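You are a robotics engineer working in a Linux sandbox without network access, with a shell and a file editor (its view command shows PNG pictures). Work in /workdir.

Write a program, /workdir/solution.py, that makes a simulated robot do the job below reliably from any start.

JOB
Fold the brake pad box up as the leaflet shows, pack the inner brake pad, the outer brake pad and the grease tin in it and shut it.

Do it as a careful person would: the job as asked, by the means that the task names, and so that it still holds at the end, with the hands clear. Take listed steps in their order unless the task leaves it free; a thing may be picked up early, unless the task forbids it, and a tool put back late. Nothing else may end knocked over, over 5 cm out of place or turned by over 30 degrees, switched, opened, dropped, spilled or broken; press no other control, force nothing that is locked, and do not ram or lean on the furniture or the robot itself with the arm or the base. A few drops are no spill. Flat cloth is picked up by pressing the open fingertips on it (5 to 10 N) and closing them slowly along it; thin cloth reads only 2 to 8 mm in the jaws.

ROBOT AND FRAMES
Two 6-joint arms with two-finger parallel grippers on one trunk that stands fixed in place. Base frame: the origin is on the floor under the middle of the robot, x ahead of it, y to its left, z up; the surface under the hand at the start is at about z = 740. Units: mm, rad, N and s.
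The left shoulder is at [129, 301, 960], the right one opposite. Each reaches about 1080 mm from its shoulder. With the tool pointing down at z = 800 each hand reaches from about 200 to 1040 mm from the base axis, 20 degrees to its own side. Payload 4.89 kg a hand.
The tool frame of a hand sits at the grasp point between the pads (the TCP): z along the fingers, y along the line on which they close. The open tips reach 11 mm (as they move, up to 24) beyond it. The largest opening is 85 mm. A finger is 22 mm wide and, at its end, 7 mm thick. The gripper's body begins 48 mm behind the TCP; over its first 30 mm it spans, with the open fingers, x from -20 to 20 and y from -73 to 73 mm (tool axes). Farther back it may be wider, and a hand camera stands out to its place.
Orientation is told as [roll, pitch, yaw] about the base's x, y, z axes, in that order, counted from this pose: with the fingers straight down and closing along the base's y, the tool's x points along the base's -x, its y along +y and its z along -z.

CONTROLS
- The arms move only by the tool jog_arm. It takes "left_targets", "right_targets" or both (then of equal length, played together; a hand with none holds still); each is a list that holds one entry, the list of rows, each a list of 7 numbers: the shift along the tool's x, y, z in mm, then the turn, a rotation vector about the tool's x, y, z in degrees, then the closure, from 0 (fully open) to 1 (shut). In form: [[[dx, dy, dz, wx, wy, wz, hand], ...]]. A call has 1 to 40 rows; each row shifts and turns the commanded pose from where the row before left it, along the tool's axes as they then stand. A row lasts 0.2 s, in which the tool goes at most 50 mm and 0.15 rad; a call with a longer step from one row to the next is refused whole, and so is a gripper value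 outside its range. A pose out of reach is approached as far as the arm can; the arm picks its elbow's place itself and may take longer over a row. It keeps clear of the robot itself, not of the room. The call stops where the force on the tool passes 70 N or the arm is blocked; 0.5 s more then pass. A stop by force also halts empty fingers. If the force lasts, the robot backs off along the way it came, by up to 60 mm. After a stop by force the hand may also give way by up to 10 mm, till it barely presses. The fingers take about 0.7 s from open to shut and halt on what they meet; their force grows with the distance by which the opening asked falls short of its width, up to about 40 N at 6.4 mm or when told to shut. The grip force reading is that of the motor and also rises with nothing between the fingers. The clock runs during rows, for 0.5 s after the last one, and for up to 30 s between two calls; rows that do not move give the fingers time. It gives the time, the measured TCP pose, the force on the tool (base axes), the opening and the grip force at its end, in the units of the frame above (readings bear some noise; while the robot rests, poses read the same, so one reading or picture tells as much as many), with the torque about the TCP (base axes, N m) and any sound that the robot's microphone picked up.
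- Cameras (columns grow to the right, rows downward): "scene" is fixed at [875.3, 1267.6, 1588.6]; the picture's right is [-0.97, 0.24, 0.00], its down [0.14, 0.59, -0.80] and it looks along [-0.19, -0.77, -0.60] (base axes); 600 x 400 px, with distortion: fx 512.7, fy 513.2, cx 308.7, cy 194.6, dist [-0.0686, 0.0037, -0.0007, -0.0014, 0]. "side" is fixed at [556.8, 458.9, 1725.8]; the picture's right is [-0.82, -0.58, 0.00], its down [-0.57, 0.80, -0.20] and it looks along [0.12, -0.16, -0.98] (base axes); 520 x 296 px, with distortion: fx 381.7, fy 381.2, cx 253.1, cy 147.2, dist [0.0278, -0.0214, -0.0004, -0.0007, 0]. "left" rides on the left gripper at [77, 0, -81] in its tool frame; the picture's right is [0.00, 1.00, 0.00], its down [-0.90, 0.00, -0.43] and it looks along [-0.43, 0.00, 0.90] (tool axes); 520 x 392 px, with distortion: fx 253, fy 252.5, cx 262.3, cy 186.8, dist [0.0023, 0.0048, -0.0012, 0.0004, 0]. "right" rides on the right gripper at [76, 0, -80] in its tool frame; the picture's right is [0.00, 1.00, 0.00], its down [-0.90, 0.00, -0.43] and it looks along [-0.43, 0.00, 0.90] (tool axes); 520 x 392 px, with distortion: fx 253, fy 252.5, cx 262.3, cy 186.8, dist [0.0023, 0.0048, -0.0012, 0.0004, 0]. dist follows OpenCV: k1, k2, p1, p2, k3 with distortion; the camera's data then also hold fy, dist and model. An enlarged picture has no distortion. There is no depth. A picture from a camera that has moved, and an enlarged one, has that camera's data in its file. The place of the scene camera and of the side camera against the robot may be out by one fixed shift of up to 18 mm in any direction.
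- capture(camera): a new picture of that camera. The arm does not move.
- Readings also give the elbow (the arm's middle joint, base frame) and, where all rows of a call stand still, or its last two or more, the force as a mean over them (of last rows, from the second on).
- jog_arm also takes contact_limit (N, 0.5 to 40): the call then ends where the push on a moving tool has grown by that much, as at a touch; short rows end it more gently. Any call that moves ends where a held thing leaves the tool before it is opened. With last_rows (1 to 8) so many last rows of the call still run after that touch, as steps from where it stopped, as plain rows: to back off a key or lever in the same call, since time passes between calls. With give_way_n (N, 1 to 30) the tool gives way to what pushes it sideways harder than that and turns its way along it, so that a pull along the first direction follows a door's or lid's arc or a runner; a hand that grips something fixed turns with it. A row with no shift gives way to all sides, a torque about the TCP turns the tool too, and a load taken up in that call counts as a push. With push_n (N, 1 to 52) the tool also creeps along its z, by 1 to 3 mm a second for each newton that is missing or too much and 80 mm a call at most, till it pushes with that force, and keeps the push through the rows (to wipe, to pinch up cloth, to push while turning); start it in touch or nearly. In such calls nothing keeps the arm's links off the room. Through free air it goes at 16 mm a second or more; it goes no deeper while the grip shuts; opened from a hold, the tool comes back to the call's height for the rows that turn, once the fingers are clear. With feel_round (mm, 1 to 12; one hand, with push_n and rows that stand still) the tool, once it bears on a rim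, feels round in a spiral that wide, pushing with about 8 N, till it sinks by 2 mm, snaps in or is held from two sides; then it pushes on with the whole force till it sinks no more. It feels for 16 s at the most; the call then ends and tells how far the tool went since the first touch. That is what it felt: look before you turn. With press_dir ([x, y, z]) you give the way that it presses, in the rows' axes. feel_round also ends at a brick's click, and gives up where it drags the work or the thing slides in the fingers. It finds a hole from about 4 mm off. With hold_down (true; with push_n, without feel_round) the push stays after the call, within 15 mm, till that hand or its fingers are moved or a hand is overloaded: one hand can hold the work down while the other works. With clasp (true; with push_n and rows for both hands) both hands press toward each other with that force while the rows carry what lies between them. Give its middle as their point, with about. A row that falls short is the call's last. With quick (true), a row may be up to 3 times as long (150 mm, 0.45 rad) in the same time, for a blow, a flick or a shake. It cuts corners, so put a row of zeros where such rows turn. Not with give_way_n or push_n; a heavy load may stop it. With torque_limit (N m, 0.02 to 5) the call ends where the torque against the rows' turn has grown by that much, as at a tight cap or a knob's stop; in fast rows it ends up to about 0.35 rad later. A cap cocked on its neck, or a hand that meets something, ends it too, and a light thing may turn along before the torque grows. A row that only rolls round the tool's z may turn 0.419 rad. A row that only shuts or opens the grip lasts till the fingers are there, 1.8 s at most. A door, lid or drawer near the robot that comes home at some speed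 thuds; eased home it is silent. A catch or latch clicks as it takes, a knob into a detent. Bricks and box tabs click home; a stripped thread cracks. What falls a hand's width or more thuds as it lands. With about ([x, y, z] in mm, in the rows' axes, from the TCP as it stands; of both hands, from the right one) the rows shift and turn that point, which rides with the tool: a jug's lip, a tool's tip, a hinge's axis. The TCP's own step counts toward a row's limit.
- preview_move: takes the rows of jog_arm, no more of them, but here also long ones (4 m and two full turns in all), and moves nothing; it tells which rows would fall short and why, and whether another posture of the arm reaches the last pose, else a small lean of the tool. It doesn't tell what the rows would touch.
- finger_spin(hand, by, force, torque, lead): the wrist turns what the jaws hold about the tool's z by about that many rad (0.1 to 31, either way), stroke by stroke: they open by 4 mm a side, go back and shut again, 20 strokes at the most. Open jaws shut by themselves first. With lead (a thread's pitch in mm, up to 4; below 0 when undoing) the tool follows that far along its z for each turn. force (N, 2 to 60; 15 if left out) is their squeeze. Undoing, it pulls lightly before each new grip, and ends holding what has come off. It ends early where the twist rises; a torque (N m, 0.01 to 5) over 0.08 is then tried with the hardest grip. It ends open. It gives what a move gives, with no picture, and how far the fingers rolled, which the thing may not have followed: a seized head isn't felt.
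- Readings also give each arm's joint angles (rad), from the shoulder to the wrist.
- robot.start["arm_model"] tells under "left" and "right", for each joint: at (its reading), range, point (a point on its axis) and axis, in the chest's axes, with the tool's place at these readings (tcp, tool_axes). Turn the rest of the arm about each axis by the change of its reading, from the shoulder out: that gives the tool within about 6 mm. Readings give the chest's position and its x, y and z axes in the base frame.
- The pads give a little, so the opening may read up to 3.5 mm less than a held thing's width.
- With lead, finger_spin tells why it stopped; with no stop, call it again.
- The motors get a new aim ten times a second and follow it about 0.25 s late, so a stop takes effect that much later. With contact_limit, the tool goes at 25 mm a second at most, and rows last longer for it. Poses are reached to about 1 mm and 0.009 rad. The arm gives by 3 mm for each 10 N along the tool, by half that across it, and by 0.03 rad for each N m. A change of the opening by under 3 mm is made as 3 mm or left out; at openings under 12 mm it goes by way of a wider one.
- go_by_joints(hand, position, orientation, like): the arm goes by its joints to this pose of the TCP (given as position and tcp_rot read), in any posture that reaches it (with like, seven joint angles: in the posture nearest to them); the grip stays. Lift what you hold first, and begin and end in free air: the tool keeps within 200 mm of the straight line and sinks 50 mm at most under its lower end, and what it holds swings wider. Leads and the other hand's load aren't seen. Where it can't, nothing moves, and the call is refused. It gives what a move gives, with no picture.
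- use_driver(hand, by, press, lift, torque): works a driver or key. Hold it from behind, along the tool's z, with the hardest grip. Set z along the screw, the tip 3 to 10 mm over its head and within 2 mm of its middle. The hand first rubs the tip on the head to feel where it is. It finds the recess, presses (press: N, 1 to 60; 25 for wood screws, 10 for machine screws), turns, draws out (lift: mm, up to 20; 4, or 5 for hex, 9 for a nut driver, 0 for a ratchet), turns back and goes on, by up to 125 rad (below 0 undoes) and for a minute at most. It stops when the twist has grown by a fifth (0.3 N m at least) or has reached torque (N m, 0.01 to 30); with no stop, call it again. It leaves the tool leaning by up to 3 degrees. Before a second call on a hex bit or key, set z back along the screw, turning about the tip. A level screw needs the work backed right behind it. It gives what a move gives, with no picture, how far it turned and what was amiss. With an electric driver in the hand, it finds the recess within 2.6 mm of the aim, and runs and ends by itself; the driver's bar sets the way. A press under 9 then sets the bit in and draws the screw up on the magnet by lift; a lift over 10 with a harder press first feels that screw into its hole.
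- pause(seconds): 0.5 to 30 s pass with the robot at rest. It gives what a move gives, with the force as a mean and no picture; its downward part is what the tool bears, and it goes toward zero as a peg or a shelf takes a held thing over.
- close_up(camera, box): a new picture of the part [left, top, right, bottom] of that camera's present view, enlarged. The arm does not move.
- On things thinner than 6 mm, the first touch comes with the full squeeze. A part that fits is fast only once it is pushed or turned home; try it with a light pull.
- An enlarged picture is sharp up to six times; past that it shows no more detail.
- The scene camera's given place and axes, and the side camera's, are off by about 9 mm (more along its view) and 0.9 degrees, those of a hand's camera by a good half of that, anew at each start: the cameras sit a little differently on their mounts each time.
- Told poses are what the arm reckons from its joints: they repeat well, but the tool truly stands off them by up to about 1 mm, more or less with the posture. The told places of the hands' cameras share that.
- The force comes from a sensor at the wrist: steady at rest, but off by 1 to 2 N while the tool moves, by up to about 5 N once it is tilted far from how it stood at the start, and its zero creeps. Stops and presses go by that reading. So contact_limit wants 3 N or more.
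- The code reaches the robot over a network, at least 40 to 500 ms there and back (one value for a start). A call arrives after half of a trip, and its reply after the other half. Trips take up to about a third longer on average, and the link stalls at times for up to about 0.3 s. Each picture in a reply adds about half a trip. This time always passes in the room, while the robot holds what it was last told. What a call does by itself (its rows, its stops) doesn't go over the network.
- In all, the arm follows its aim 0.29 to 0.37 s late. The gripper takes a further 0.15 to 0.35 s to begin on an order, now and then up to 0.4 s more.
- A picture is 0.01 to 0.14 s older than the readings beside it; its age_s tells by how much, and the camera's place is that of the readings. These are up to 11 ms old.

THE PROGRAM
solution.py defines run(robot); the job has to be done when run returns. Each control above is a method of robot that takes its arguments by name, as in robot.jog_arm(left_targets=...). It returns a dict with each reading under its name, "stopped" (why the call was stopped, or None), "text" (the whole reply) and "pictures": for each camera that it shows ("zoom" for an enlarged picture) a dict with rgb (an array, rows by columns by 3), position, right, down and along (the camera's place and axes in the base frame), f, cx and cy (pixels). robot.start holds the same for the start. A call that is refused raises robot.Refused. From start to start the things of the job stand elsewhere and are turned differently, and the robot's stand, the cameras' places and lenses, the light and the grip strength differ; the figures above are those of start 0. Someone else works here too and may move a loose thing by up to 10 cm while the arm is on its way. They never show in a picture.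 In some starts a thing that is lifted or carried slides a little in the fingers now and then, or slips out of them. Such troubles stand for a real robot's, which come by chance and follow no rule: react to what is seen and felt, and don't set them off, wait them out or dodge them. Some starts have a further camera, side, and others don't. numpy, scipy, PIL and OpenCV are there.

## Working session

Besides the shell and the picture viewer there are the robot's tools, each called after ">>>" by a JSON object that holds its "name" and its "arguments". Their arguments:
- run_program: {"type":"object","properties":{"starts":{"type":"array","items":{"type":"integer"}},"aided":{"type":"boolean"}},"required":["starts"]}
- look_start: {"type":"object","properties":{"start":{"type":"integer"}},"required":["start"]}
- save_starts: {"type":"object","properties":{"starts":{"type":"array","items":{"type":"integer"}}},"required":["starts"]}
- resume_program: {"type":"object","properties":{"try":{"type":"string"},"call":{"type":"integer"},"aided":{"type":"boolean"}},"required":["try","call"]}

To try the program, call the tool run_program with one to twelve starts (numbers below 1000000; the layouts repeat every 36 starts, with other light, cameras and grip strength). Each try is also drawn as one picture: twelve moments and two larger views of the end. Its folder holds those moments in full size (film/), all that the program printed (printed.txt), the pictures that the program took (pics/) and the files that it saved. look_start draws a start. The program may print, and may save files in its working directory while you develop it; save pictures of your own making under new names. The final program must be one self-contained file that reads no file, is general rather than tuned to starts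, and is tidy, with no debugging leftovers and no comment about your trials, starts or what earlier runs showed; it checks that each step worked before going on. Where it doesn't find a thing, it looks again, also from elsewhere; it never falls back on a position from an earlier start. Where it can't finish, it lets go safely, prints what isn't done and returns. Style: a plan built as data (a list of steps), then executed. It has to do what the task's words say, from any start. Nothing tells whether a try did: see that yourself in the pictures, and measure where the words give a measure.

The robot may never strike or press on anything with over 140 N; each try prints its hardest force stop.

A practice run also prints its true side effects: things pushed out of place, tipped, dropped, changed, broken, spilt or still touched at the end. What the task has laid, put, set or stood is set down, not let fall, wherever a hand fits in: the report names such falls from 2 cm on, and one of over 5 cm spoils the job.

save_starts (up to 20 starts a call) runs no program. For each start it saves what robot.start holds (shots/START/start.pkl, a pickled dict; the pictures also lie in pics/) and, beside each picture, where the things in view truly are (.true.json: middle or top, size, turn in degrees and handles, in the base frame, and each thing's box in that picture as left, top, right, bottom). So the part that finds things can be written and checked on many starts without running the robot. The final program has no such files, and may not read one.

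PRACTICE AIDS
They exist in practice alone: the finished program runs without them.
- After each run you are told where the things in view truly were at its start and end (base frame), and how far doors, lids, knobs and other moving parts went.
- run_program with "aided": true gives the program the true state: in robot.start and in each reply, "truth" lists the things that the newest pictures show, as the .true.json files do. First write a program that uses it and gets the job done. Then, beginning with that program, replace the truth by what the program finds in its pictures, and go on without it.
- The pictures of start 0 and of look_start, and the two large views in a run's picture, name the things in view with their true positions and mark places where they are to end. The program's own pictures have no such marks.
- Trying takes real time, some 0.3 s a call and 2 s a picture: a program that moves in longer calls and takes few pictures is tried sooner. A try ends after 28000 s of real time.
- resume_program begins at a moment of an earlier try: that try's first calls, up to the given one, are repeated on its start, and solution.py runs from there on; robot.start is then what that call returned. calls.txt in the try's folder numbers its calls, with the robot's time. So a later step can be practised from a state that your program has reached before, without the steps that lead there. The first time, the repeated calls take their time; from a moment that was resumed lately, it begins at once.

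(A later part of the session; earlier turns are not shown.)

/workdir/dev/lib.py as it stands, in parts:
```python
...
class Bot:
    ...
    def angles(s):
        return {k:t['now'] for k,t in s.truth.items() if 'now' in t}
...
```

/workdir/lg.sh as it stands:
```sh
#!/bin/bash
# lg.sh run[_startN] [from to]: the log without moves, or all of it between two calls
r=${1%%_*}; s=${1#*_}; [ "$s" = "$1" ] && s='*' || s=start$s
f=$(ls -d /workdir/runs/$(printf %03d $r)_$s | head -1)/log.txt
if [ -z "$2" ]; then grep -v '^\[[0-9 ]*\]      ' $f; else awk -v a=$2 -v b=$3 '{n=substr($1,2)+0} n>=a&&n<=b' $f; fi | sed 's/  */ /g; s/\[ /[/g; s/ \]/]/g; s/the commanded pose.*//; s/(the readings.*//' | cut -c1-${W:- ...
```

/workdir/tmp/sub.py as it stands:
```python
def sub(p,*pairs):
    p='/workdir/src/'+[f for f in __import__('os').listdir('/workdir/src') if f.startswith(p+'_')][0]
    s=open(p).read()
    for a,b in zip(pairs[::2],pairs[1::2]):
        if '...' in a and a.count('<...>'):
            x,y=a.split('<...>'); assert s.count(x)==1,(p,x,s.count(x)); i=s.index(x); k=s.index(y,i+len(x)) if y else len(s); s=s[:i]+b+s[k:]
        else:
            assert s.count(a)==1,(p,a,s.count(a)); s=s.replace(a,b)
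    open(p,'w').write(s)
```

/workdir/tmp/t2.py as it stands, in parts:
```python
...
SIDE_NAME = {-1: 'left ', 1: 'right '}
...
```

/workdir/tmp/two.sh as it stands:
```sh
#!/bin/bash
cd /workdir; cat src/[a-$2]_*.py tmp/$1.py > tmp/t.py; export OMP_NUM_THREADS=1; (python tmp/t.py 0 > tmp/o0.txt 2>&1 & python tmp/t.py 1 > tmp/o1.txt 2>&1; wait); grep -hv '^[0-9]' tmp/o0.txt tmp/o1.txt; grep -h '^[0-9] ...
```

```bash
cd /workdir; W=170 ./lg.sh 83_0 415 437
```

```text
[415 1176] see share 0.97 moved 20.0 box [566.7 100.7] 101.9 err [-1. 1.6] -0.1 | fw=89/89 wt=90/89 iw=90/90 bw=27/26 lid=20/19 flap=52/50 ls=91/91 lfe=87/90 lbe=87/89 lw
[415 1176] work_place Place(origin=array([566.7, 100.7, 740.]), yaw=np.float64(116.89844734298339)) cpu 0.4
[415 1176] slide ['left', 'right'] 15 [566.7 100.7] 102 -> [566.7 100.7] 120
[416 1181] left 10 tip [51.2 36.7 61.3] aim [52.7 36.9 60.5] push [-0.6 0.2 0.] other [-1.6 -1.7 -1.5] w 0
[417 1183] left 3 tip [52.9 37.6 59.5] aim [52.7 36.9 60.5] push [-0.1 0. 0.5] other [-1.8 -1.6 -1.3] w 0
[418 1186] left 7 tip [52.7 37.7 9.9] aim [52.7 36.9 10.5] push [-0.1 -0.4 -0.6] other [-1.9 -1.7 -1.] w 0
[419 1188] left 4 tip [52.5 37.5 4.1] aim [52.7 36.9 2.5] push [-0.2 -0.7 -6.7] other [-1.8 -1.4 -0.9] w 0
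[420 1189] left 1 tip [52.5 37.5 3.8] aim [52.7 36.9 -1.1] push [-1.1 -2. -15.4] other [-1.8 -1.8 -1.1] w 0
[421 1195] right 26 tip [-58.2 -33. 59.3] aim [-57.8 -34.3 60.5] push [-1.3 -2.1 -1.4] other [-0.4 -1.3 -15.2] w 0
[422 1197] right 3 tip [-58.1 -34.2 60.6] aim [-57.8 -34.3 60.5] push [-1.2 -2.1 -1.2] other [-0.2 -1.1 -14.9] w 0
[423 1200] right 7 tip [-58.1 -34.6 10.5] aim [-57.8 -34.3 10.5] push [-0.6 0.3 -0.6] other [-0.1 -0.8 -15.1] w 0
[424 1202] right 4 tip [-57.7 -35.5 4.2] aim [-57.8 -34.3 2.5] push [1. -0.2 -5.] other [-0. -0.2 -14.6] w 0
[425 1203] right 2 tip [-57.7 -35.6 3.8] aim [-57.8 -34.3 -2.9] push [1.7 -3.9 -15.3] other [-0. 0.3 -14.2] w 0
[426 1204] left 2 tip [46. 43.1 4.] aim [44.9 45.7 -1.1] push [-5.3 5.9 -12.9] other [6.1 -6.7 -17.4] w 0
[426 1204] right 2 tip [-51.8 -43.8 3.8] aim [-50. -43.2 -2.9] push [6.1 -6.7 -17.4] other [-5.3 5.9 -12.9] w 0
[427 1206] left 1 tip [45.7 43.3 3.8] aim [44.9 45.7 -2.1] push [-5.5 5.4 -15.9] other [6. -5.4 -17.3] w 0
[428 1207] right 1 tip [-51.5 -44.3 3.8] aim [-50. -43.2 -1.6] push [4.7 -4.7 -13.9] other [-5.1 5.1 -16.2] w 0
[429 1208] left 2 tip [37. 50.6 4.] aim [35.9 53.2 -2.1] push [-5.2 6.8 -14.8] other [5.2 -6.6 -12.8] w 0
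[429 1208] right 2 tip [-42.1 -51.2 4.3] aim [-40.9 -50.7 -1.6] push [5.2 -6.6 -12.8] other [-5.2 6.8 -14.8] w 0
[430 1209] right 1 tip [-41.9 -51.5 4.2] aim [-40.9 -50.7 -2.8] push [5.1 -7.6 -15.5] other [-4.6 6.4 -14.8] w 0
[431 1211] left 2 tip [36.7 50.4 4.2] aim [36.6 48.8 3.3] push [0. -1.7 -6.3] other [3.8 -5. -14.6] w 0
[432 1213] left 5 tip [37.3 49.8 62.6] aim [36.6 48.8 63.3] push [-0.4 -0.3 1.] other [3.2 -4.4 -15.1] w 0
[433 1214] right 2 tip [-41.3 -52.6 4.1] aim [-41.4 -51. 2.4] push [-1.4 -0.6 -4.3] other [-0.2 0.1 0.7] w 0
[434 1216] right 5 tip [-41.8 -51.6 62.5] aim [-41.4 -51. 62.4] push [-0.4 0.7 -0.5] other [-0.1 0. 0.8] w 0
[437 1225] see share 0.88 moved 29.6 box [569.6 100.9] 103.5 err [-0.9 0.7] -0.5 | fw=89/89 wt=90/89 iw=90/90 bw=27/26? lid=20/19 flap=52/50 ls=91/91 lfe=87/90 lbe=87/89 
[437 1225] work_place Place(origin=array([569.6, 100.9, 740.]), yaw=np.float64(103.54444002327878)) cpu 0.3
[437 1225] ===== 14 pack the inner brake pad
```

```bash
cd /workdir/tmp; python - <<'EOF'
from sub import sub
sub('e','''        corners = list(itertools.product((-1, 1), repeat=2))
        spots = [(60 * s, 45 * e) for s, e in corners]
        spots += [(112 * s, 92 * e) for s, e in corners if room.angles[SIDE_NAME[s] + 'side'] < 5]
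        spots += [(0, 200)] if room.angles['lid'] < 5 else []
''','''        spots = [(s * x, e * y) for s in (-1, 1) for e in (-1, 1) for x, y in ((60, 45), (112, 92))] + [(0, 200)]
''','''for sliding the box with one hand or turning it with two."""''','''for sliding the box with one hand, or for turning the flat blank with two."""''',
'''np.hypot(dx, dy) / 60 + (turn != 0) * (6 + abs(turn) / 15)''','''np.hypot(dx, dy) / 70 + (turn != 0) * (3 + abs(turn) / 20)''')
sub('g','''[0] if self.packed else range(-45, 46, 15))''','''[0] if self.creased else range(-45, 46, 15))''')
EOF
cd /workdir; time tmp/two.sh dry g > tmp/dry.out; cut -c1-150 tmp/dry.out
```

```text
0 o>l117 ^29/6 g>l225 ^29/6 boxl:175/0 boxlr:0/-18 at [623. 210.] 110 m11 ^30/6 ^30/6 ^30/4 | 964s 310c 47p cpu 42
1 o>l54 ^29/2 boxl:208/0 boxl:120/0 at [553. 215.] 128 m25 ^30/6 ^30/2 ^30/2 | 922s 292c 45p cpu 19
2 o>l279 ^29/7 g>l270 ^29/7 boxl:193/0 boxl:122/0 at [651. 124.] 106 m13 padl:105/0 ^30/8 ^30/4 ^30/4 | 1010s 316c 49p cpu 40
3 boxl:34/0 at [696.  14.] 339 m21 padl:95/0 ^70/26 padl:81/0 ^84/12 ^30/2 | 962s 283c 46p cpu 25
4 boxl:161/0 at [534.  21.] 353 m25 ^30/10 ^30/6 ^30/4 | 888s 272c 42p cpu 11
5 boxl:120/0 at [ 571. -111.] 95 m22 boxl:72/0 padr:121/0 ^30/7 ^30/8 tinr:30/0 ^30/2 | 967s 295c 47p cpu 16
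6 boxl:192/0 at [497. -95.] 279 m24 padr:47/0 ^30/10 ^30/10 ^30/2 | 950s 280c 44p cpu 14
7 o>l166 ^29/4 boxl:204/0 at [606. 165.] 132 m25 padl:105/0 ^30/8 ^30/10 ^30/2 | 938s 294c 46p cpu 18
8 g>l153 ^29/4 boxl:136/0 boxlr:0/54 at [523. 245.] 183 m18 ^30/6 ^30/9 ^77/12 | 935s 299c 45p cpu 42
9 o>r106 ^29/6 g>r108 ^29/3 boxl:107/0 boxlr:0/36 at [662. -59.] 117 m25 padr:87/0 ^30/8 ^30/2 ^30/14 | 1045s 321c 49p cpu 27
10 g>r114 ^29/4 boxl:48/0 boxlr:0/36 at [685. -55.] 122 m25 ^30/5 ^30/10 ^30/10 | 974s 299c 45p cpu 19
11 o>l268 ^29/6 g>l259 ^29/6 boxl:204/0 boxl:152/0 at [590. 198.] 100 m10 ^30/11 ^30/10 ^30/2 | 992s 305c 47p cpu 36
12 o>r218 ^29/6 boxl:194/0 boxlr:0/36 at [ 568. -121.] 296 m25 boxl:24/0 padr:75/0 ^30/8 ^30/4 ^30/4 | 1052s 320c 48p cpu 28
13 i>r135 ^29/6 o>r211 ^29/5 g>r223 ^29/12 boxl:208/0 boxl:129/0 at [ 575. -211.] 54 m25 ^30/11 ^30/3 ^30/5 | 999s 322c 49p cpu 22
14 o>r171 ^29/4 boxl:198/0 g>l67 ^29/2 boxl:48/0 at [655.  77.] 114 m25 padl:90/0 ^30/10 ^30/4 ^30/4 | 993s 314c 49p cpu 21
15 g>l75 ^29/2 boxl:54/0 boxlr:0/36 at [632. 291.] 175 m18 ^30/6 padl:45/0 ^30/9 ^30/13 | 950s 300c 47p cpu 33
16 o>l384 ^29/9 g>l318 ^29/8 padl:54/0 i>l34 ^29/6 boxl:208/0 boxl:120/0 at [537. 150.] 304 m24 ^30/11 ^30/12 ^30/5 | 1048s 330c 51p cpu 33
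17 boxl:190/0 g>l64 ^29/2 boxl:99/0 at [587. 163.] 144 m25 padl:47/0 ^30/7 ^30/2 ^30/4 | 954s 301c 47p cpu 20
18 boxl:187/0 boxlr:0/-18 at [569. 209.] 127 m25 ^30/6 ^30/11 ^30/2 | 916s 284c 43p cpu 16
19 boxl:173/0 boxlr:0/-18 at [601. 165.] 135 m25 padl:60/0 ^30/6 ^30/4 ^30/2 | 939s 294c 45p cpu 18
20 o>l202 ^29/5 boxl:140/0 boxlr:0/36 at [541. 219.] 312 m24 ^30/11 ^30/10 ^30/2 | 941s 295c 45p cpu 24
21 o>l354 ^29/8 g>l218 ^29/6 boxl:197/0 boxl:187/0 at [576. 151.] 340 m25 padl:45/0 ^30/12 ^30/12 ^30/6 | 1037s 317c 49p cpu 26
22 o>r229 ^29/6 boxl:175/0 at [ 602. -109.] 107 m25 ^30/10 ^30/10 ^30/6 | 948s 286c 44p cpu 14
23 boxlr:0/36 at [ 618. -121.] 121 m25 padr:225/0 ^30/5 ^30/5 ^30/2 | 951s 287c 44p cpu 17
24 o>l170 ^29/4 boxl:206/0 boxlr:0/18 at [602. 174.] 123 m25 padl:76/0 ^30/11 ^30/6 ^30/2 | 965s 307c 47p cpu 25
25 o>l197 ^29/5 g>l197 ^29/5 boxl:200/0 boxl:193/0 at [588. 150.] 332 m25 padl:30/0 ^30/10 ^30/9 ^30/4 | 981s 314c 49p cpu 20
26 g>l91 ^29/3 o>l256 ^29/7 boxl:154/0 at [661. 178.] 99 m10 boxl:188/0 boxl:48/0 padl:75/0 ^30/10 ^30/5 ^30/3 | 1026s 323c 50p cpu 32
27 g>r95 ^29/3 boxl:122/0 boxlr:0/36 at [659. -62.] 116 m25 padr:54/0 ^30/6 padr:45/0 ^30/4 ^30/8 | 1016s 316c 49p cpu 20
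28 boxl:168/0 at [616. -71.] 106 m25 ^30/4 ^30/8 ^30/4 | 920s 274c 42p cpu 13
29 boxl:87/0 at [605. 174.] 124 m25 padl:142/0 ^30/6 ^30/9 ^30/2 | 906s 279c 44p cpu 14
30 i>l309 ^29/8 g>l183 ^29/5 boxl:209/0 boxl:76/0 at [599. 197.] 119 m18 ^30/8 ^30/6 ^30/4 | 964s 308c 47p cpu 40
31 boxl:129/0 boxlr:0/18 at [ 611. -118.] 109 m25 boxl:24/0 ^30/7 ^30/8 ^30/4 | 960s 293c 44p cpu 17
32 o>l462 ^29/11 g>l450 ^29/11 padl:15/0 i>l47 ^29/12 boxl:202/0 boxl:192/0 boxl:54/0 at [623. 184.] 113 m14 ^30/6 ^30/20 ^30/8 | 1052s 338c 52p cpu 5
33 boxl:107/0 at [607. 189.] 125 m19 padl:120/0 ^30/9 ^30/6 ^30/2 | 897s 279c 44p cpu 21
34 g>l151 ^29/4 boxl:192/0 boxl:87/0 at [579. 136.] 162 m25 ^30/6 ^30/11 ^30/10 | 955s 295c 45p cpu 21
35 o>l91 ^29/3 g>l291 ^29/8 boxl:140/0 at [554. 186.] 308 m24 padl:60/0 ^30/12 ^30/12 ^30/4 | 955s 303c 48p cpu 26
real	8m12.987s
user	13m46.241s
sys	0m48.618s
```

```bash
cd /workdir; cat src/a_base.py src/b_box.py
```

```text
"""Fold the brake pad box, pack the two pads and the grease tin, and shut it.

Lengths are in mm, angles in degrees. A hand's pose is (tip, R): the point where the shut
fingers end, and the tool's axes. The box frame has its origin on the table under the middle
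of the box's floor, y towards the lid and z up.
"""
import contextlib
import itertools
from collections import namedtuple

import cv2
import numpy as np
from scipy.optimize import least_squares
from scipy.spatial import cKDTree
from scipy.spatial.transform import Rotation

X, Y, Z = np.eye(3)
HANDS = ('left', 'right')
OTHER = {'left': 'right', 'right': 'left'}
SIGN = {'left': 1, 'right': -1}
TOOL_DOWN = np.diag([-1., 1., -1.])
TABLE_Z = 740.
TIP = 24.
FINGER = 11.
FULL_OPENING = 85.2
SHOULDER = {hand: np.array([60., 420 * SIGN[hand], 960]) for hand in HANDS}


class Trouble(Exception):
    """A step can't go on the way it was planned."""


# ---------------------------------------------------------------- geometry

def vec(*parts):
    return np.array(parts, float)


def unit(v):
    return v / np.linalg.norm(v)


def sin(deg):
    return np.sin(np.radians(deg))


def cos(deg):
    return np.cos(np.radians(deg))


def heading(deg):
    return vec(cos(deg), sin(deg), 0)


def bearing(v):
    return np.degrees(np.arctan2(v[1], v[0]))


def wrap(deg):
    return (deg + 180) % 360 - 180


def spin(turn):
    """The rotation by a vector whose length is in degrees."""
    return cv2.Rodrigues(np.radians(turn))[0]


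def turn_of(R):
    return np.degrees(Rotation.from_matrix(R).as_rotvec())


def tool(camera_side, lean_to=None, lean=0):
    """Axes of a tool that points down, with its x to camera_side and its wrist leant over."""
    R = np.column_stack([camera_side, np.cross(camera_side, Z), -Z])
    return spin(np.cross(Z, lean_to) * lean) @ R if lean else R


def stack(poses):
    return np.array([p[0] for p in poses]), np.array([p[1] for p in poses])


def resting_on(point, R):
    """The pose in which the lowest corner of the shut fingers touches the point."""
    return point + R[:, :2] @ (vec(FINGER, 7) * np.clip(R[2, :2] * 10, -1, 1)), R


def finger_shortfall(opening):
    """How far the fingertips stay behind the tip point at this opening."""
    return 57 - np.sqrt(57.5 ** 2 - (37 - (FULL_OPENING - opening) / 2) ** 2)


# ---------------------------------------------------------------- the arms' shape

# Balls that cover the gripper: tool x, tool y, height over the tip, radius.
GRIPPER = np.array([
    (0, 0, 13, 13), (0, 0, 32, 15), (0, 17, 56, 18), (0, -17, 56, 18), (0, 44, 90, 20),
    (0, -44, 90, 20), (0, 0, 88, 22), (0, 28, 116, 22), (0, -28, 116, 22), (-38, 0, 127, 22),
    (82, 0, 127, 26), (52, 0, 152, 14), (0, 0, 150, 41), (0, 0, 188, 41), (0, 0, 226, 41)], float)
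LINK_RADII = vec(42, 42, 42, 42, 46, 42, 42, 42, 42, 42, 44, 48, 63, 60, 66, 52, 52, 52, 52, 62)
RADII = np.concatenate([GRIPPER[:, 3], LINK_RADII])
JOINT_STIFFNESS = vec(2000, 2000, 2000, 500, 500, 500)


def gripper_balls(tips, Rs):
    return tips[:, None] + np.einsum('nij,kj->nki', Rs, GRIPPER[:, :3] * (1, 1, -1))


class Posture:
    """Where an arm's joints and links lie for a row of hand poses."""

    def __init__(self, hand, tips, Rs):
        s = SIGN[hand]
        self.z = z = Rs[:, :, 2]
        self.wrist = wrist = tips - 266 * z
        self.shoulder = shoulder = SHOULDER[hand] + 0 * tips
        out = wrist - shoulder
        radius = np.maximum(np.hypot(out[:, 0], out[:, 1]), 135)
        pan = np.arctan2(out[:, 1], out[:, 0]) + s * np.arcsin(134 / radius)
        ahead = np.stack([np.cos(pan), np.sin(pan), 0 * pan], 1)
        self.across = across = s * np.cross(ahead, Z)
        bend = -s * np.cross(z, across)
        self.bend = bend = bend / np.linalg.norm(bend, axis=1, keepdims=True)
        self.knuckle = knuckle = wrist - 100 * bend
        far, high = ((knuckle - shoulder) * ahead).sum(1), knuckle[:, 2] - 960
        span = np.hypot(far, high)
        fold = np.arccos(np.clip((span ** 2 - 425 ** 2 - 392 ** 2) / (2 * 425 * 392), -1, 1))
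        rise = np.arctan2(far, high) - np.arctan2(392 * np.sin(fold), 425 + 392 * np.cos(fold))
        self.elbow = elbow = shoulder + 425 * (np.sin(rise)[:, None] * ahead + np.cos(rise)[:, None] * Z)
        self.pan = np.degrees(pan)
        self.roll = roll = np.degrees(np.arctan2((Rs[:, :, 1] * bend).sum(1), -(Rs[:, :, 0] * bend).sum(1)))
        self.slack = np.minimum.reduce([2 * (812 - span), far - 170, 5 * (172 - abs(roll))])
        fore, upper = knuckle - 130 * across, elbow + 138 * across
        links = [wrist + 8 * z, wrist - 22 * z, wrist + 20 * bend, wrist - 50 * bend, knuckle + 20 * across,
                 knuckle - 50 * across, fore - 20 * across]
        links += [fore + (elbow - fore) * k for k in (.15, .32, .49, .66, .83)]
        links += [elbow, elbow + 80 * across, upper + 10 * across]
        links += [upper + (shoulder - elbow) * k for k in (.2, .4, .6, .8, 1)]
        self.balls = np.concatenate([gripper_balls(tips, Rs), np.stack(links, 1)], 1)

    def compliance(self):
        """How far the tip gives for each newton, in the first of the poses."""
        z, tip = self.z[0], self.wrist[0] + 266 * self.z[0]
        axes = ((Z, self.shoulder), (self.across[0], self.shoulder), (self.across[0], self.elbow),
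                (self.across[0], self.knuckle), (self.bend[0], self.wrist), (z, self.wrist))
        J = np.array([np.cross(axis, tip - point[0]) for axis, point in axes]).T
        return .85 * (J / JOINT_STIFFNESS @ J.T / 1000 + .17 * np.eye(3) + .13 * np.outer(z, z))


def gaps(a, ra, b, rb):
    """Smallest gap between each set of balls in a and the balls b."""
    d2 = (a * a).sum(-1)[..., None] + (b * b).sum(-1) - 2 * a @ b.T
    return (np.sqrt(np.maximum(d2, 0)) - ra[:, None] - rb).min((-1, -2))


# ---------------------------------------------------------------- the shapes of the box and the things

CARD = 3.
Panel = namedtuple('Panel', 'parent hinge out outline')


def both_halves(half):
    return half + [(-x, y) for x, y in reversed(half)]


def flat_panels():
    """Every panel of the flat blank: what it hangs on, its crease and its outline."""
    panels = {
        'floor': Panel(None, (0, 0), Y, both_halves([(91.5, -74), (91.5, 74)])),
        'front wall': Panel('floor', (0, -74), -Y, both_halves([(93, -117), (93, -78), (91.5, -74)])),
        'wall top': Panel('front wall', (0, -117), -Y, both_halves([(88.5, -124), (89, -117)])),
        'inner wall': Panel('wall top', (0, -124), -Y, both_halves(
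            [(32, -164), (35, -167), (65, -167), (68, -164), (85.2, -164), (88.5, -124)])),
        'back wall': Panel('floor', (0, 74), Y, both_halves([(91.5, 74), (91.5, 117)])),
        'lid': Panel('back wall', (0, 117), Y, both_halves([(87, 117), (87, 255)])),
        'flap': Panel('lid', (0, 255), Y, both_halves([(81.5, 255), (70.5, 289.5)])),
    }
    for s, name in ((-1, 'left '), (1, 'right ')):
        for part, parent, hinge, out, outline in (
                ('side', 'floor', (91.5, 0), s * X, [(91.5, -70.7), (134.5, -70.7), (134.5, 70.7), (91.5, 70.7)]),
                ('front ear', name + 'side', (0, -70.7), -Y,
                 [(94.5, -126), (121.5, -126), (132.3, -106), (132.3, -70.7), (94.5, -70.7)]),
                ('back ear', name + 'side', (0, 70.7), Y,
                 [(94.5, 70.7), (132.3, 70.7), (132.3, 100), (122, 120), (94.5, 120)]),
                ('wing', 'lid', (87, 0), s * X, [(87, 122), (94, 124), (100, 128), (107.5, 135.5), (115.4, 148),
                                                 (121.7, 161), (121.7, 234), (87, 248)])):
            panels[name + part] = Panel(parent, (s * hinge[0], hinge[1]), out, [(s * x, y) for x, y in outline[::s]])
    return panels


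PANELS = flat_panels()
FLAT = {name: 0. for name in PANELS}
SIDE_NAME = {-1: 'left ', 1: 'right '}


def rim(outline, spacing):
    """Points along a counter-clockwise outline, with its direction at each."""
    points, along = [], []
    for a, b in zip(np.array(outline, float), np.roll(outline, -1, 0)):
        n = max(1, round(np.linalg.norm(b - a) / spacing))
        points += [a + (b - a) * (i + .5) / n for i in range(n)]
        along += [unit(b - a)] * n
    return np.array(points), np.array(along)


def raised(points, z):
    points = np.asarray(points, float)
    return np.concatenate([points, np.full(points.shape[:-1] + (1,), float(z))], -1)


def fold(angles):
    """For each panel (R, t) that takes its flat points to where they are at these crease angles."""
    frames = {'floor': (np.eye(3), np.zeros(3))}
    for name, panel in PANELS.items():
        if panel.parent:
            R, t = frames[panel.parent]
            turn, hinge = spin(vec(panel.out[1], -panel.out[0], 0) * angles[name]), vec(*panel.hinge, CARD / 2)
            frames[name] = R @ turn, R @ (hinge - turn @ hinge) + t
    return frames


def card_points(angles):
    """Points that outline the folded card in the box frame, for keeping clear of it."""
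    return np.concatenate([raised(rim(PANELS[name].outline, 14)[0], CARD / 2) @ R.T + t
                           for name, (R, t) in fold(angles).items()])


class Place(namedtuple('Place', 'origin yaw')):
    """A frame that stands upright on the table."""

    @property
    def axes(self):
        c, s = cos(self.yaw), sin(self.yaw)
        return np.array([[c, -s, 0], [s, c, 0], [0, 0, 1]])

    def to_base(self, points):
        return self.origin + points @ self.axes.T

    def to_local(self, points):
        return (points - self.origin) @ self.axes

    def pose(self, local):
        return (self.to_base(local[0]), self.axes @ local[1]) + tuple(local[2:])

    def moved(self, dx, dy, turn=0):
        return Place(self.origin + (dx, dy, 0), self.yaw + turn)


def slab(outline, low, high):
    return np.concatenate([raised(outline, low), raised(outline, high)])


def placed(parts, place, angles=None):
    """The points of each slab in the base frame; angles are those of the box's creases."""
    if angles is None:
        return [place.to_base(points) for points in parts.values()]
    return [place.to_base(parts[name] @ R.T + t) for name, (R, t) in fold(angles).items()]


THING_HEIGHT = 18.
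BOX = {name: slab(panel.outline, 0, CARD) for name, panel in PANELS.items()}
RIMS = {name: np.stack([raised(points, 0), raised(points, CARD), raised(points + along, 0)], 1)
        for name, panel in PANELS.items() for points, along in [rim(panel.outline, 7)]}
PAD = {'lining': slab(both_halves([(34, -21), (43, -8), (43, 8), (34, 21)]), 0, THING_HEIGHT),
       'lugs': slab(both_halves([(54, -7), (54, 7)]), 0, 6)}
TIN = {'lid': slab([23 * heading(t)[:2] for t in range(0, 360, 15)], 0, THING_HEIGHT)}
INNER, OUTER, GREASE = 'inner brake pad', 'outer brake pad', 'grease tin'
SOLIDS = {INNER: PAD, OUTER: PAD, GREASE: TIN}
```

```bash
cd /workdir; cat src/c_see.py
```

```text
# ---------------------------------------------------------------- pictures

def sample(image, uv):
    """Image values at pixel places of any shape; 0 off the picture."""
    flat = uv.reshape(-1, 2).astype(np.float32)
    rows = np.resize(flat, (len(flat) // 1024 + 1, 1024, 2))
    values = cv2.remap(image.astype(np.float32, copy=False), rows, None, cv2.INTER_LINEAR)
    return values.ravel()[:len(flat)].reshape(uv.shape[:-1])


class Camera:
    """What is learnt about one camera: how it sits on its mount (shift, turn), and its table colour."""

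    def __init__(self, shift, turn):
        self.error, self.spread = np.zeros(6), np.repeat([shift, turn], 3)
        self.table_colour, self.known = None, False


class View:
    """A picture with its camera. warmth is 0 on the table, about 0.4 on greys and 0.75 on card."""

    def __init__(self, picture, camera, arms):
        self.picture, self.camera = picture, camera
        self.told_axes = np.column_stack([picture['right'], picture['down'], picture['along']])
        self.seen = np.ones(picture['rgb'].shape[:2], np.float32)
        for balls in arms:
            self.hide(balls)
        log = np.log(cv2.GaussianBlur(picture['rgb'].astype(np.float32) + 4, (0, 0), .7))
        cool = cv2.blur(log[..., 0] - log[..., 2], (5, 5))
        shown = (self.seen > 0) & (log[..., 1] > np.percentile(log[..., 1], 75) - 1)
        colour = np.median(log[shown & (cool < np.percentile(cool[shown], 4) + .17)], 0)
        if camera.table_colour is None or colour[0] - colour[2] < camera.table_colour[0] - camera.table_colour[2] + .12:
            camera.table_colour = colour
        log -= camera.table_colour
        self.warmth = log[..., 0] - log[..., 2]
        self.green = log[..., 1] - (log[..., 0] + log[..., 2]) / 2
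        self.light = log.mean(2)
        self.table = (self.warmth < .22) & (self.light > -1.3)

    @property
    def position(self):
        return self.picture['position'] + self.told_axes @ self.camera.error[:3]

    def local(self, points):
        return (points - self.position) @ (self.told_axes @ spin(self.camera.error[3:]))

    def hide(self, balls):
        for ball, local, radius in zip(balls, self.local(balls), RADII):
            if local[2] > max(60, radius + 20) and np.hypot(*local[:2]) < 1.5 * local[2]:
                size = self.picture['f'] * (radius + 4) * np.linalg.norm(local) / local[2] ** 2
                cv2.circle(self.seen, tuple(int(u) for u in self.project(ball)), int(size), 0, -1)

    def project(self, points):
        """Pixel places of points; those behind or far beside the camera land off the picture."""
        p, local = self.picture, self.local(points)
        depth = np.maximum(local[..., 2], 1e-3)
        x, y = np.clip(local[..., 0] / depth, -4, 4), np.clip(local[..., 1] / depth, -4, 4)
        k1, k2, p1, p2, k3 = p['dist'] if p.get('dist') is not None else np.zeros(5)
        r2 = np.minimum(x * x + y * y, 2)
        gain = 1 + r2 * (k1 + r2 * (k2 + r2 * k3))
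        x, y = x * gain + 2 * p1 * x * y + p2 * (r2 + 2 * x * x), y * gain + p1 * (r2 + 2 * y * y) + 2 * p2 * x * y
        return np.stack([p['f'] * x + p['cx'], p.get('fy', p['f']) * y + p['cy']], -1)

    def mask(self, slabs, grow=0):
        """The pixels that convex slabs cover, each given by its corners."""
        mask = np.zeros(self.seen.shape, np.uint8)
        for corners in slabs:
            cv2.fillConvexPoly(mask, cv2.convexHull(np.round(self.project(corners) * 8).astype(np.int32)), 1, shift=3)
        return cv2.dilate(mask, np.ones((2 * grow + 1,) * 2, np.uint8)) if grow else mask

    def evidence(self, solid):
        """+1 where the picture has the solid's colour, -1 on what it may lie on, else 0."""
        card = (self.warmth > .57) & (self.warmth < .95) & (self.light > -1.4)
        if solid is BOX:
            return (card * 1. - self.table) * self.seen
        if solid is PAD:
            like = (self.warmth > .2) & (self.warmth < .57) & (self.light < -.15)
        else:
            like = (self.warmth > .9) | (self.warmth > .4) & (self.light > .25) & (self.green < .035)
        return np.where(like, 1., -1. * (card | self.table)) * self.seen

    def shadows(self, slabs, place):
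        """The outlines that slabs cover on the level of a place, in its frame."""
        rays = [corners - self.position for corners in slabs]
        feet = [self.position + ray * (place.origin[2] - self.position[2]) / ray[:, 2:] for ray in rays]
        return [cv2.convexHull(place.to_local(points)[:, :2].astype(np.float32))[:, 0] for points in feet]


def match_shape(layers, outlines, height, middle, half, cell, yaws, count=1, ring=30):
    """The places near middle where flat outlines best cover evidence, as (place, score up to 1).

    layers are pairs of a view and an image that is +1 on the thing and -1 around it.
    """
    n = round((max(np.linalg.norm(outline, axis=1).max() for outline in outlines) + ring) / cell) + 1
    steps = cell * np.arange(-(half // cell) - n, half // cell + n + 1)
    grid = middle + raised(np.stack(np.meshgrid(steps, steps), -1), 0)
    found = np.clip(sum(sample(image, view.project(grid + height * Z)) for view, image in layers), -1, 1)
    brush = cv2.getStructuringElement(cv2.MORPH_ELLIPSE, (2 * round(ring / cell) + 1,) * 2)
    scores = []
    for yaw in yaws:
        shape = np.zeros((2 * n + 1,) * 2, np.uint8)
        for outline in outlines:
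            corners = Place(np.zeros(3), yaw).to_base(raised(outline, 0))[:, :2] / cell + n
            cv2.fillPoly(shape, [np.round(corners * 16).astype(np.int32)], 1, shift=4)
        around = cv2.dilate(shape, brush) - shape
        template = (shape / shape.sum() - around / around.sum()).astype(np.float32) / 2
        scores.append(cv2.matchTemplate(found, template, cv2.TM_CCORR))
    which, best, matches = np.argmax(scores, 0), np.max(scores, 0), []
    for _ in range(count):
        _, score, _, (col, row) = cv2.minMaxLoc(best)
        matches.append((Place(grid[row + n, col + n], float(yaws[which[row, col]])), score))
        cv2.circle(best, (col, row), round(42 / cell), -1, -1)
    return matches


def outline_edges(view, place, angles, reach):
    """Where the box's outline against the table lies in the view, up to reach pixels off.

    Gives which rim points were found, on which face, with their normals and pixel places,
    and how many should have been found.
    """
    uv = view.project(np.concatenate(placed(RIMS, place, angles)))
    along = uv[:, 2] - uv[:, 0]
    normal = along[:, ::-1] * (1, -1) / (np.linalg.norm(along, axis=1, keepdims=True) + 1e-9)
    index, normal = np.tile(np.arange(len(uv)), 2), np.concatenate([normal, -normal])
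    face = np.argmax((uv[index, :2] * normal[:, None]).sum(-1), 1)
    steps = np.arange(-reach - 3, reach + 3.1, .5)
    lines = uv[index, face][:, None] + steps[:, None] * normal[:, None]
    covered = sample(view.mask(placed(BOX, place, angles)), lines)
    keep = (covered[:, (steps >= 2) & (steps <= 4)].max(1) < .5) & (sample(view.seen, lines[:, abs(steps) <= 3]).min(1) > .99)
    keep &= np.tile(np.linalg.norm(along, axis=1) > .3 * np.median(np.linalg.norm(along, axis=1)), 2)
    index, face, normal, lines = index[keep], face[keep], normal[keep], lines[keep]
    warmth, rows = sample(view.warmth, lines), np.arange(len(lines))
    table = sample(view.table * view.seen, lines) > .5
    due = table[:, 2 * reach + 12] | (sample(view.evidence(BOX), lines[:, 2 * reach + 12]) > .5)
    due &= covered[keep, 2 * reach - 4] > .5
    drop = (warmth[:, 4:-8] - warmth[:, 8:-4]) * (warmth[:, :-12] > .55) * table[:, 12:]
    at = np.argmax(drop, 1)
    window = warmth[rows[:, None], at[:, None] + np.arange(13)]
    share = (window - window[:, -1:]) / np.maximum(window[:, :1] - window[:, -1:], .1)
    pixels = lines[rows, at] + normal * (np.clip(share, 0, 1).sum(1, keepdims=True) - .5) / 2
    found = drop[rows, at] > .14
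    return index[found], face[found], normal[found], pixels[found], (due | found).sum()


Sighting = namedtuple('Sighting', 'place angles share')


def fit_outline(views, place, angles, loose=(), cameras=(), reaches=(12, 5, 3)):
    """Fit the place, the loose creases and the cameras' errors to the outline in the views."""
    sure = cameras or views[0].camera.known
    spread = np.concatenate([[60, 60, 30, .05 if sure else 4], np.full(len(loose), 4.)]
                            + [camera.spread / 2 for camera in cameras])
    x = np.concatenate([np.zeros(4 + len(loose))] + [camera.error for camera in cameras])

    def state(x):
        for i, camera in enumerate(cameras):
            camera.error = x[4 + len(loose) + 6 * i:][:6]
        return (Place(place.origin + x[[0, 1, 3]], place.yaw + x[2]),
                {**angles, **{name: angles[name] + d for name, d in zip(loose, x[4:])}})

    def misfit(x):
        points = np.concatenate(placed(RIMS, *state(x)))
        return np.concatenate([((view.project(points[index, face]) - pixels) * normal).sum(1)
                               for view, (index, face, normal, pixels, _) in zip(views, edges)] + [x / spread])

    for reach in reaches:
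        edges = [outline_edges(view, *state(x), reach) for view in views]
        x = least_squares(misfit, x, loss='soft_l1', f_scale=reach / 8, x_scale=spread, ftol=1e-4, max_nfev=15).x
    close = abs(misfit(x)[:-len(x)]) < 1.5
    return Sighting(place.moved(*x[:3]), state(x)[1], close.sum() / max(sum(edge[-1] for edge in edges), 60))


def guess_angles(view, place, expected, names):
    """Angles of these creases at which the box best covers what looks like card; unseen ones stay as expected."""
    evidence, angles, brush = view.evidence(BOX), dict(expected), np.ones((5, 5), np.uint8)
    table = cv2.erode((evidence < 0).astype(np.uint8), brush)
    doubt = (view.picture['f'] / np.linalg.norm(view.position - place.origin)) ** 2

    def score(name, angle):
        covered = view.mask(placed(BOX, place, {**angles, name: angle}))
        return (np.sum((evidence > 0) & (cv2.dilate(covered, brush) > 0)) - np.sum((table & covered) > 0)
                - doubt * (abs(angle - expected[name]) + 60 * (angle != expected[name])))
    for name in names:
        tried = range(-60 if 'ear' in name else 0, 121, 10)
        angles[name] = max([expected[name], *tried], key=lambda angle: score(name, angle))
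    return angles


def sight_box(view, place, guesses, loose=(), unsure=()):
    """The box near this place, starting from each guess of its crease angles.

    The loose creases may be a few degrees off these, the unsure ones anywhere.
    """
    def places(angles):
        yield place
        outlines = view.shadows(placed(BOX, place, angles), place)
        yield match_shape([(view, view.evidence(BOX))], outlines, 0, place.origin, 140, 4,
                          place.yaw + np.arange(-45, 46, 3))[0][0]
    best = Sighting(place, guesses[0], 0)
    for angles in guesses:
        for start in places(angles):
            rough = fit_outline([view], start, guess_angles(view, start, angles, unsure), reaches=(12, 5)).place
            found = fit_outline([view], rough, guess_angles(view, rough, angles, unsure), loose, reaches=(7, 4, 3))
            best = max(best, found, key=lambda sighting: sighting.share)
            if best.share > .85:
                return best
    return best


def find_blank(views):
    return match_shape([(view, view.evidence(BOX) - .5 * view.seen * (view.warmth < .55)) for view in views],
                       [panel.outline for panel in PANELS.values()], CARD, vec(700, 100, TABLE_Z), 560, 8,
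                       range(0, 360, 4))[0]


TABLE_HALF = vec(465, 352)


def find_table(views, blank):
    layers = [(view, np.where(view.table & (view.light > -.7), 1., -.5) * view.seen
               * (1 - view.mask(placed(BOX, blank, FLAT), 2))) for view in views]
    outline = TABLE_HALF * np.array([(-1, -1), (1, -1), (1, 1), (-1, 1)])
    rough = match_shape(layers, [outline], 0, blank.origin, 400, 12, range(0, 180, 3), ring=48)[0][0]
    return match_shape(layers, [outline], 0, rough.origin, 40, 4, rough.yaw + np.arange(-3, 3.1, .5))[0]


LEAFLET_HALF, LEAFLET_HEIGHT, LEAFLET_RIDGE, LEAFLET_DEPTH = 210, 265, 134, 193
LEAFLET_CORNERS = np.array([(x, y, z) for x in (-LEAFLET_HALF, LEAFLET_HALF)
                            for y, z in ((0, 0), (LEAFLET_RIDGE, LEAFLET_HEIGHT), (LEAFLET_DEPTH, 0))], float)


def find_leaflet(view, table):
    """The standing leaflet, a bright grey-white sheet; its frame has y from its foot to the back."""
    white = np.where((view.warmth > .2) & (view.warmth < .6), np.clip(view.light, -.2, 1), -.2)
    slope, tall = unit(vec(0, LEAFLET_RIDGE, LEAFLET_HEIGHT)), np.hypot(LEAFLET_RIDGE, LEAFLET_HEIGHT)
    points, along = rim(both_halves([(LEAFLET_HALF, 0), (LEAFLET_HALF, tall)]), 45)
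    inward = along[:, ::-1] * (-1, 1)

    def scores(places, band, blur):
        image = cv2.GaussianBlur((white * view.seen).astype(np.float32), (0, 0), blur)
        weight = cv2.GaussianBlur(view.seen, (0, 0), blur)
        local = np.stack([(points + k * band * inward) @ np.array([X, slope]) for k in (1, -1)])
        uv = view.project(np.array([place.to_base(local) for place in places]))
        seen = sample(weight, uv)
        value = sample(image, uv) / np.maximum(seen, .3)
        return (np.clip(value[:, 0] - value[:, 1], -.3, .3) * (seen.min(1) > .3)).mean(1)

    places = [Place(table.to_base(vec(x, y, 0)), table.yaw + turn)
              for x, y in itertools.product(*[np.arange(-half, half, 25) for half in TABLE_HALF])
              for turn in (0, 90, 180, 270)]
    places = [place for place in places if place.to_local(view.position)[1] < 0]
    best = places[np.argmax(scores(places, 28, 4))]
    for step, band, blur in ((10, 16, 2.5), (4, 9, 1.2)):
        places = [best.moved(i * step, j * step, k * step / 4) for i, j, k in itertools.product(range(-3, 4), repeat=3)]
        found = scores(places, band, blur)
        best = places[np.argmax(found)]
    return best, found.max()


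def spot_things(view, solid, middle, half, ignored):
    """Rough places of pads or tins within half of middle; ignored are slabs that hold none."""
    evidence = view.evidence(solid) * (1 - view.mask(ignored, 2))
    outlines = [corners[:len(corners) // 2, :2] for corners in solid.values()]
    matches = match_shape([(view, evidence)], outlines, THING_HEIGHT * .6, middle, half, 3,
                          range(0, 180, 10) if solid is PAD else [0], count=4, ring=18)
    return [place for place, score in matches if score > .58]


def sight_thing(view, solid, place):
    """The exact place of a pad or tin that is within about 15 mm of this one, and its score."""
    layers = [(view, view.evidence(solid))]
    for half, turns in ((18, np.arange(-16, 17, 4)), (4, np.arange(-4, 4.1, 1))):
        outlines = view.shadows(placed(solid, place), place)
        place, score = match_shape(layers, outlines, 0, place.origin, half, 1,
                                   place.yaw + (turns if solid is PAD else np.zeros(1)), ring=7)[0]
    return place, score


def inked(image):
    """The lettering in an image, cropped to its extent and brought to one size and contrast."""
    word = cv2.morphologyEx((image > .45).astype(np.uint8), cv2.MORPH_CLOSE, np.ones((5, 15), np.uint8))
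    stats = cv2.connectedComponentsWithStats(word)[2][1:]
    if not len(stats):
        return np.zeros((16, 80))
    x, y, width, height, _ = stats[np.argmax(stats[:, 4])]
    ink = cv2.GaussianBlur(cv2.resize(image[y:y + height, x:x + width].astype(np.float32), (80, 16)), (0, 0), 1.2)
    return (ink - ink.mean()) / (ink.std() + 1e-6)


def read_label(view, place):
    """Which pad this is, by the word on its lining, and by how much that word fits better."""
    grid = raised(np.stack(np.meshgrid(np.arange(-38, 38, .25), np.arange(15, -15, -.25)), -1), THING_HEIGHT)
    face = sample(view.picture['rgb'].mean(2), view.project(place.to_base(grid)))
    ground = np.median(face)
    ink = inked((face - ground) / max(np.percentile(face, 99) - ground, 1))
    fits = {}
    for name in (INNER, OUTER):
        letters = [cv2.putText(np.zeros((70, 70), np.uint8), letter, (8, 58), cv2.FONT_HERSHEY_SIMPLEX, 2, 1, 9)
                   for letter in name[:5].upper()]
        word = inked(np.hstack([np.pad(letter[:, letter.any(0)], ((0, 0), (3, 3))) for letter in letters]))
        fits[name] = max((ink * word).mean(), (ink[::-1, ::-1] * word).mean())
    return max(fits, key=fits.get), abs(fits[INNER] - fits[OUTER])
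```

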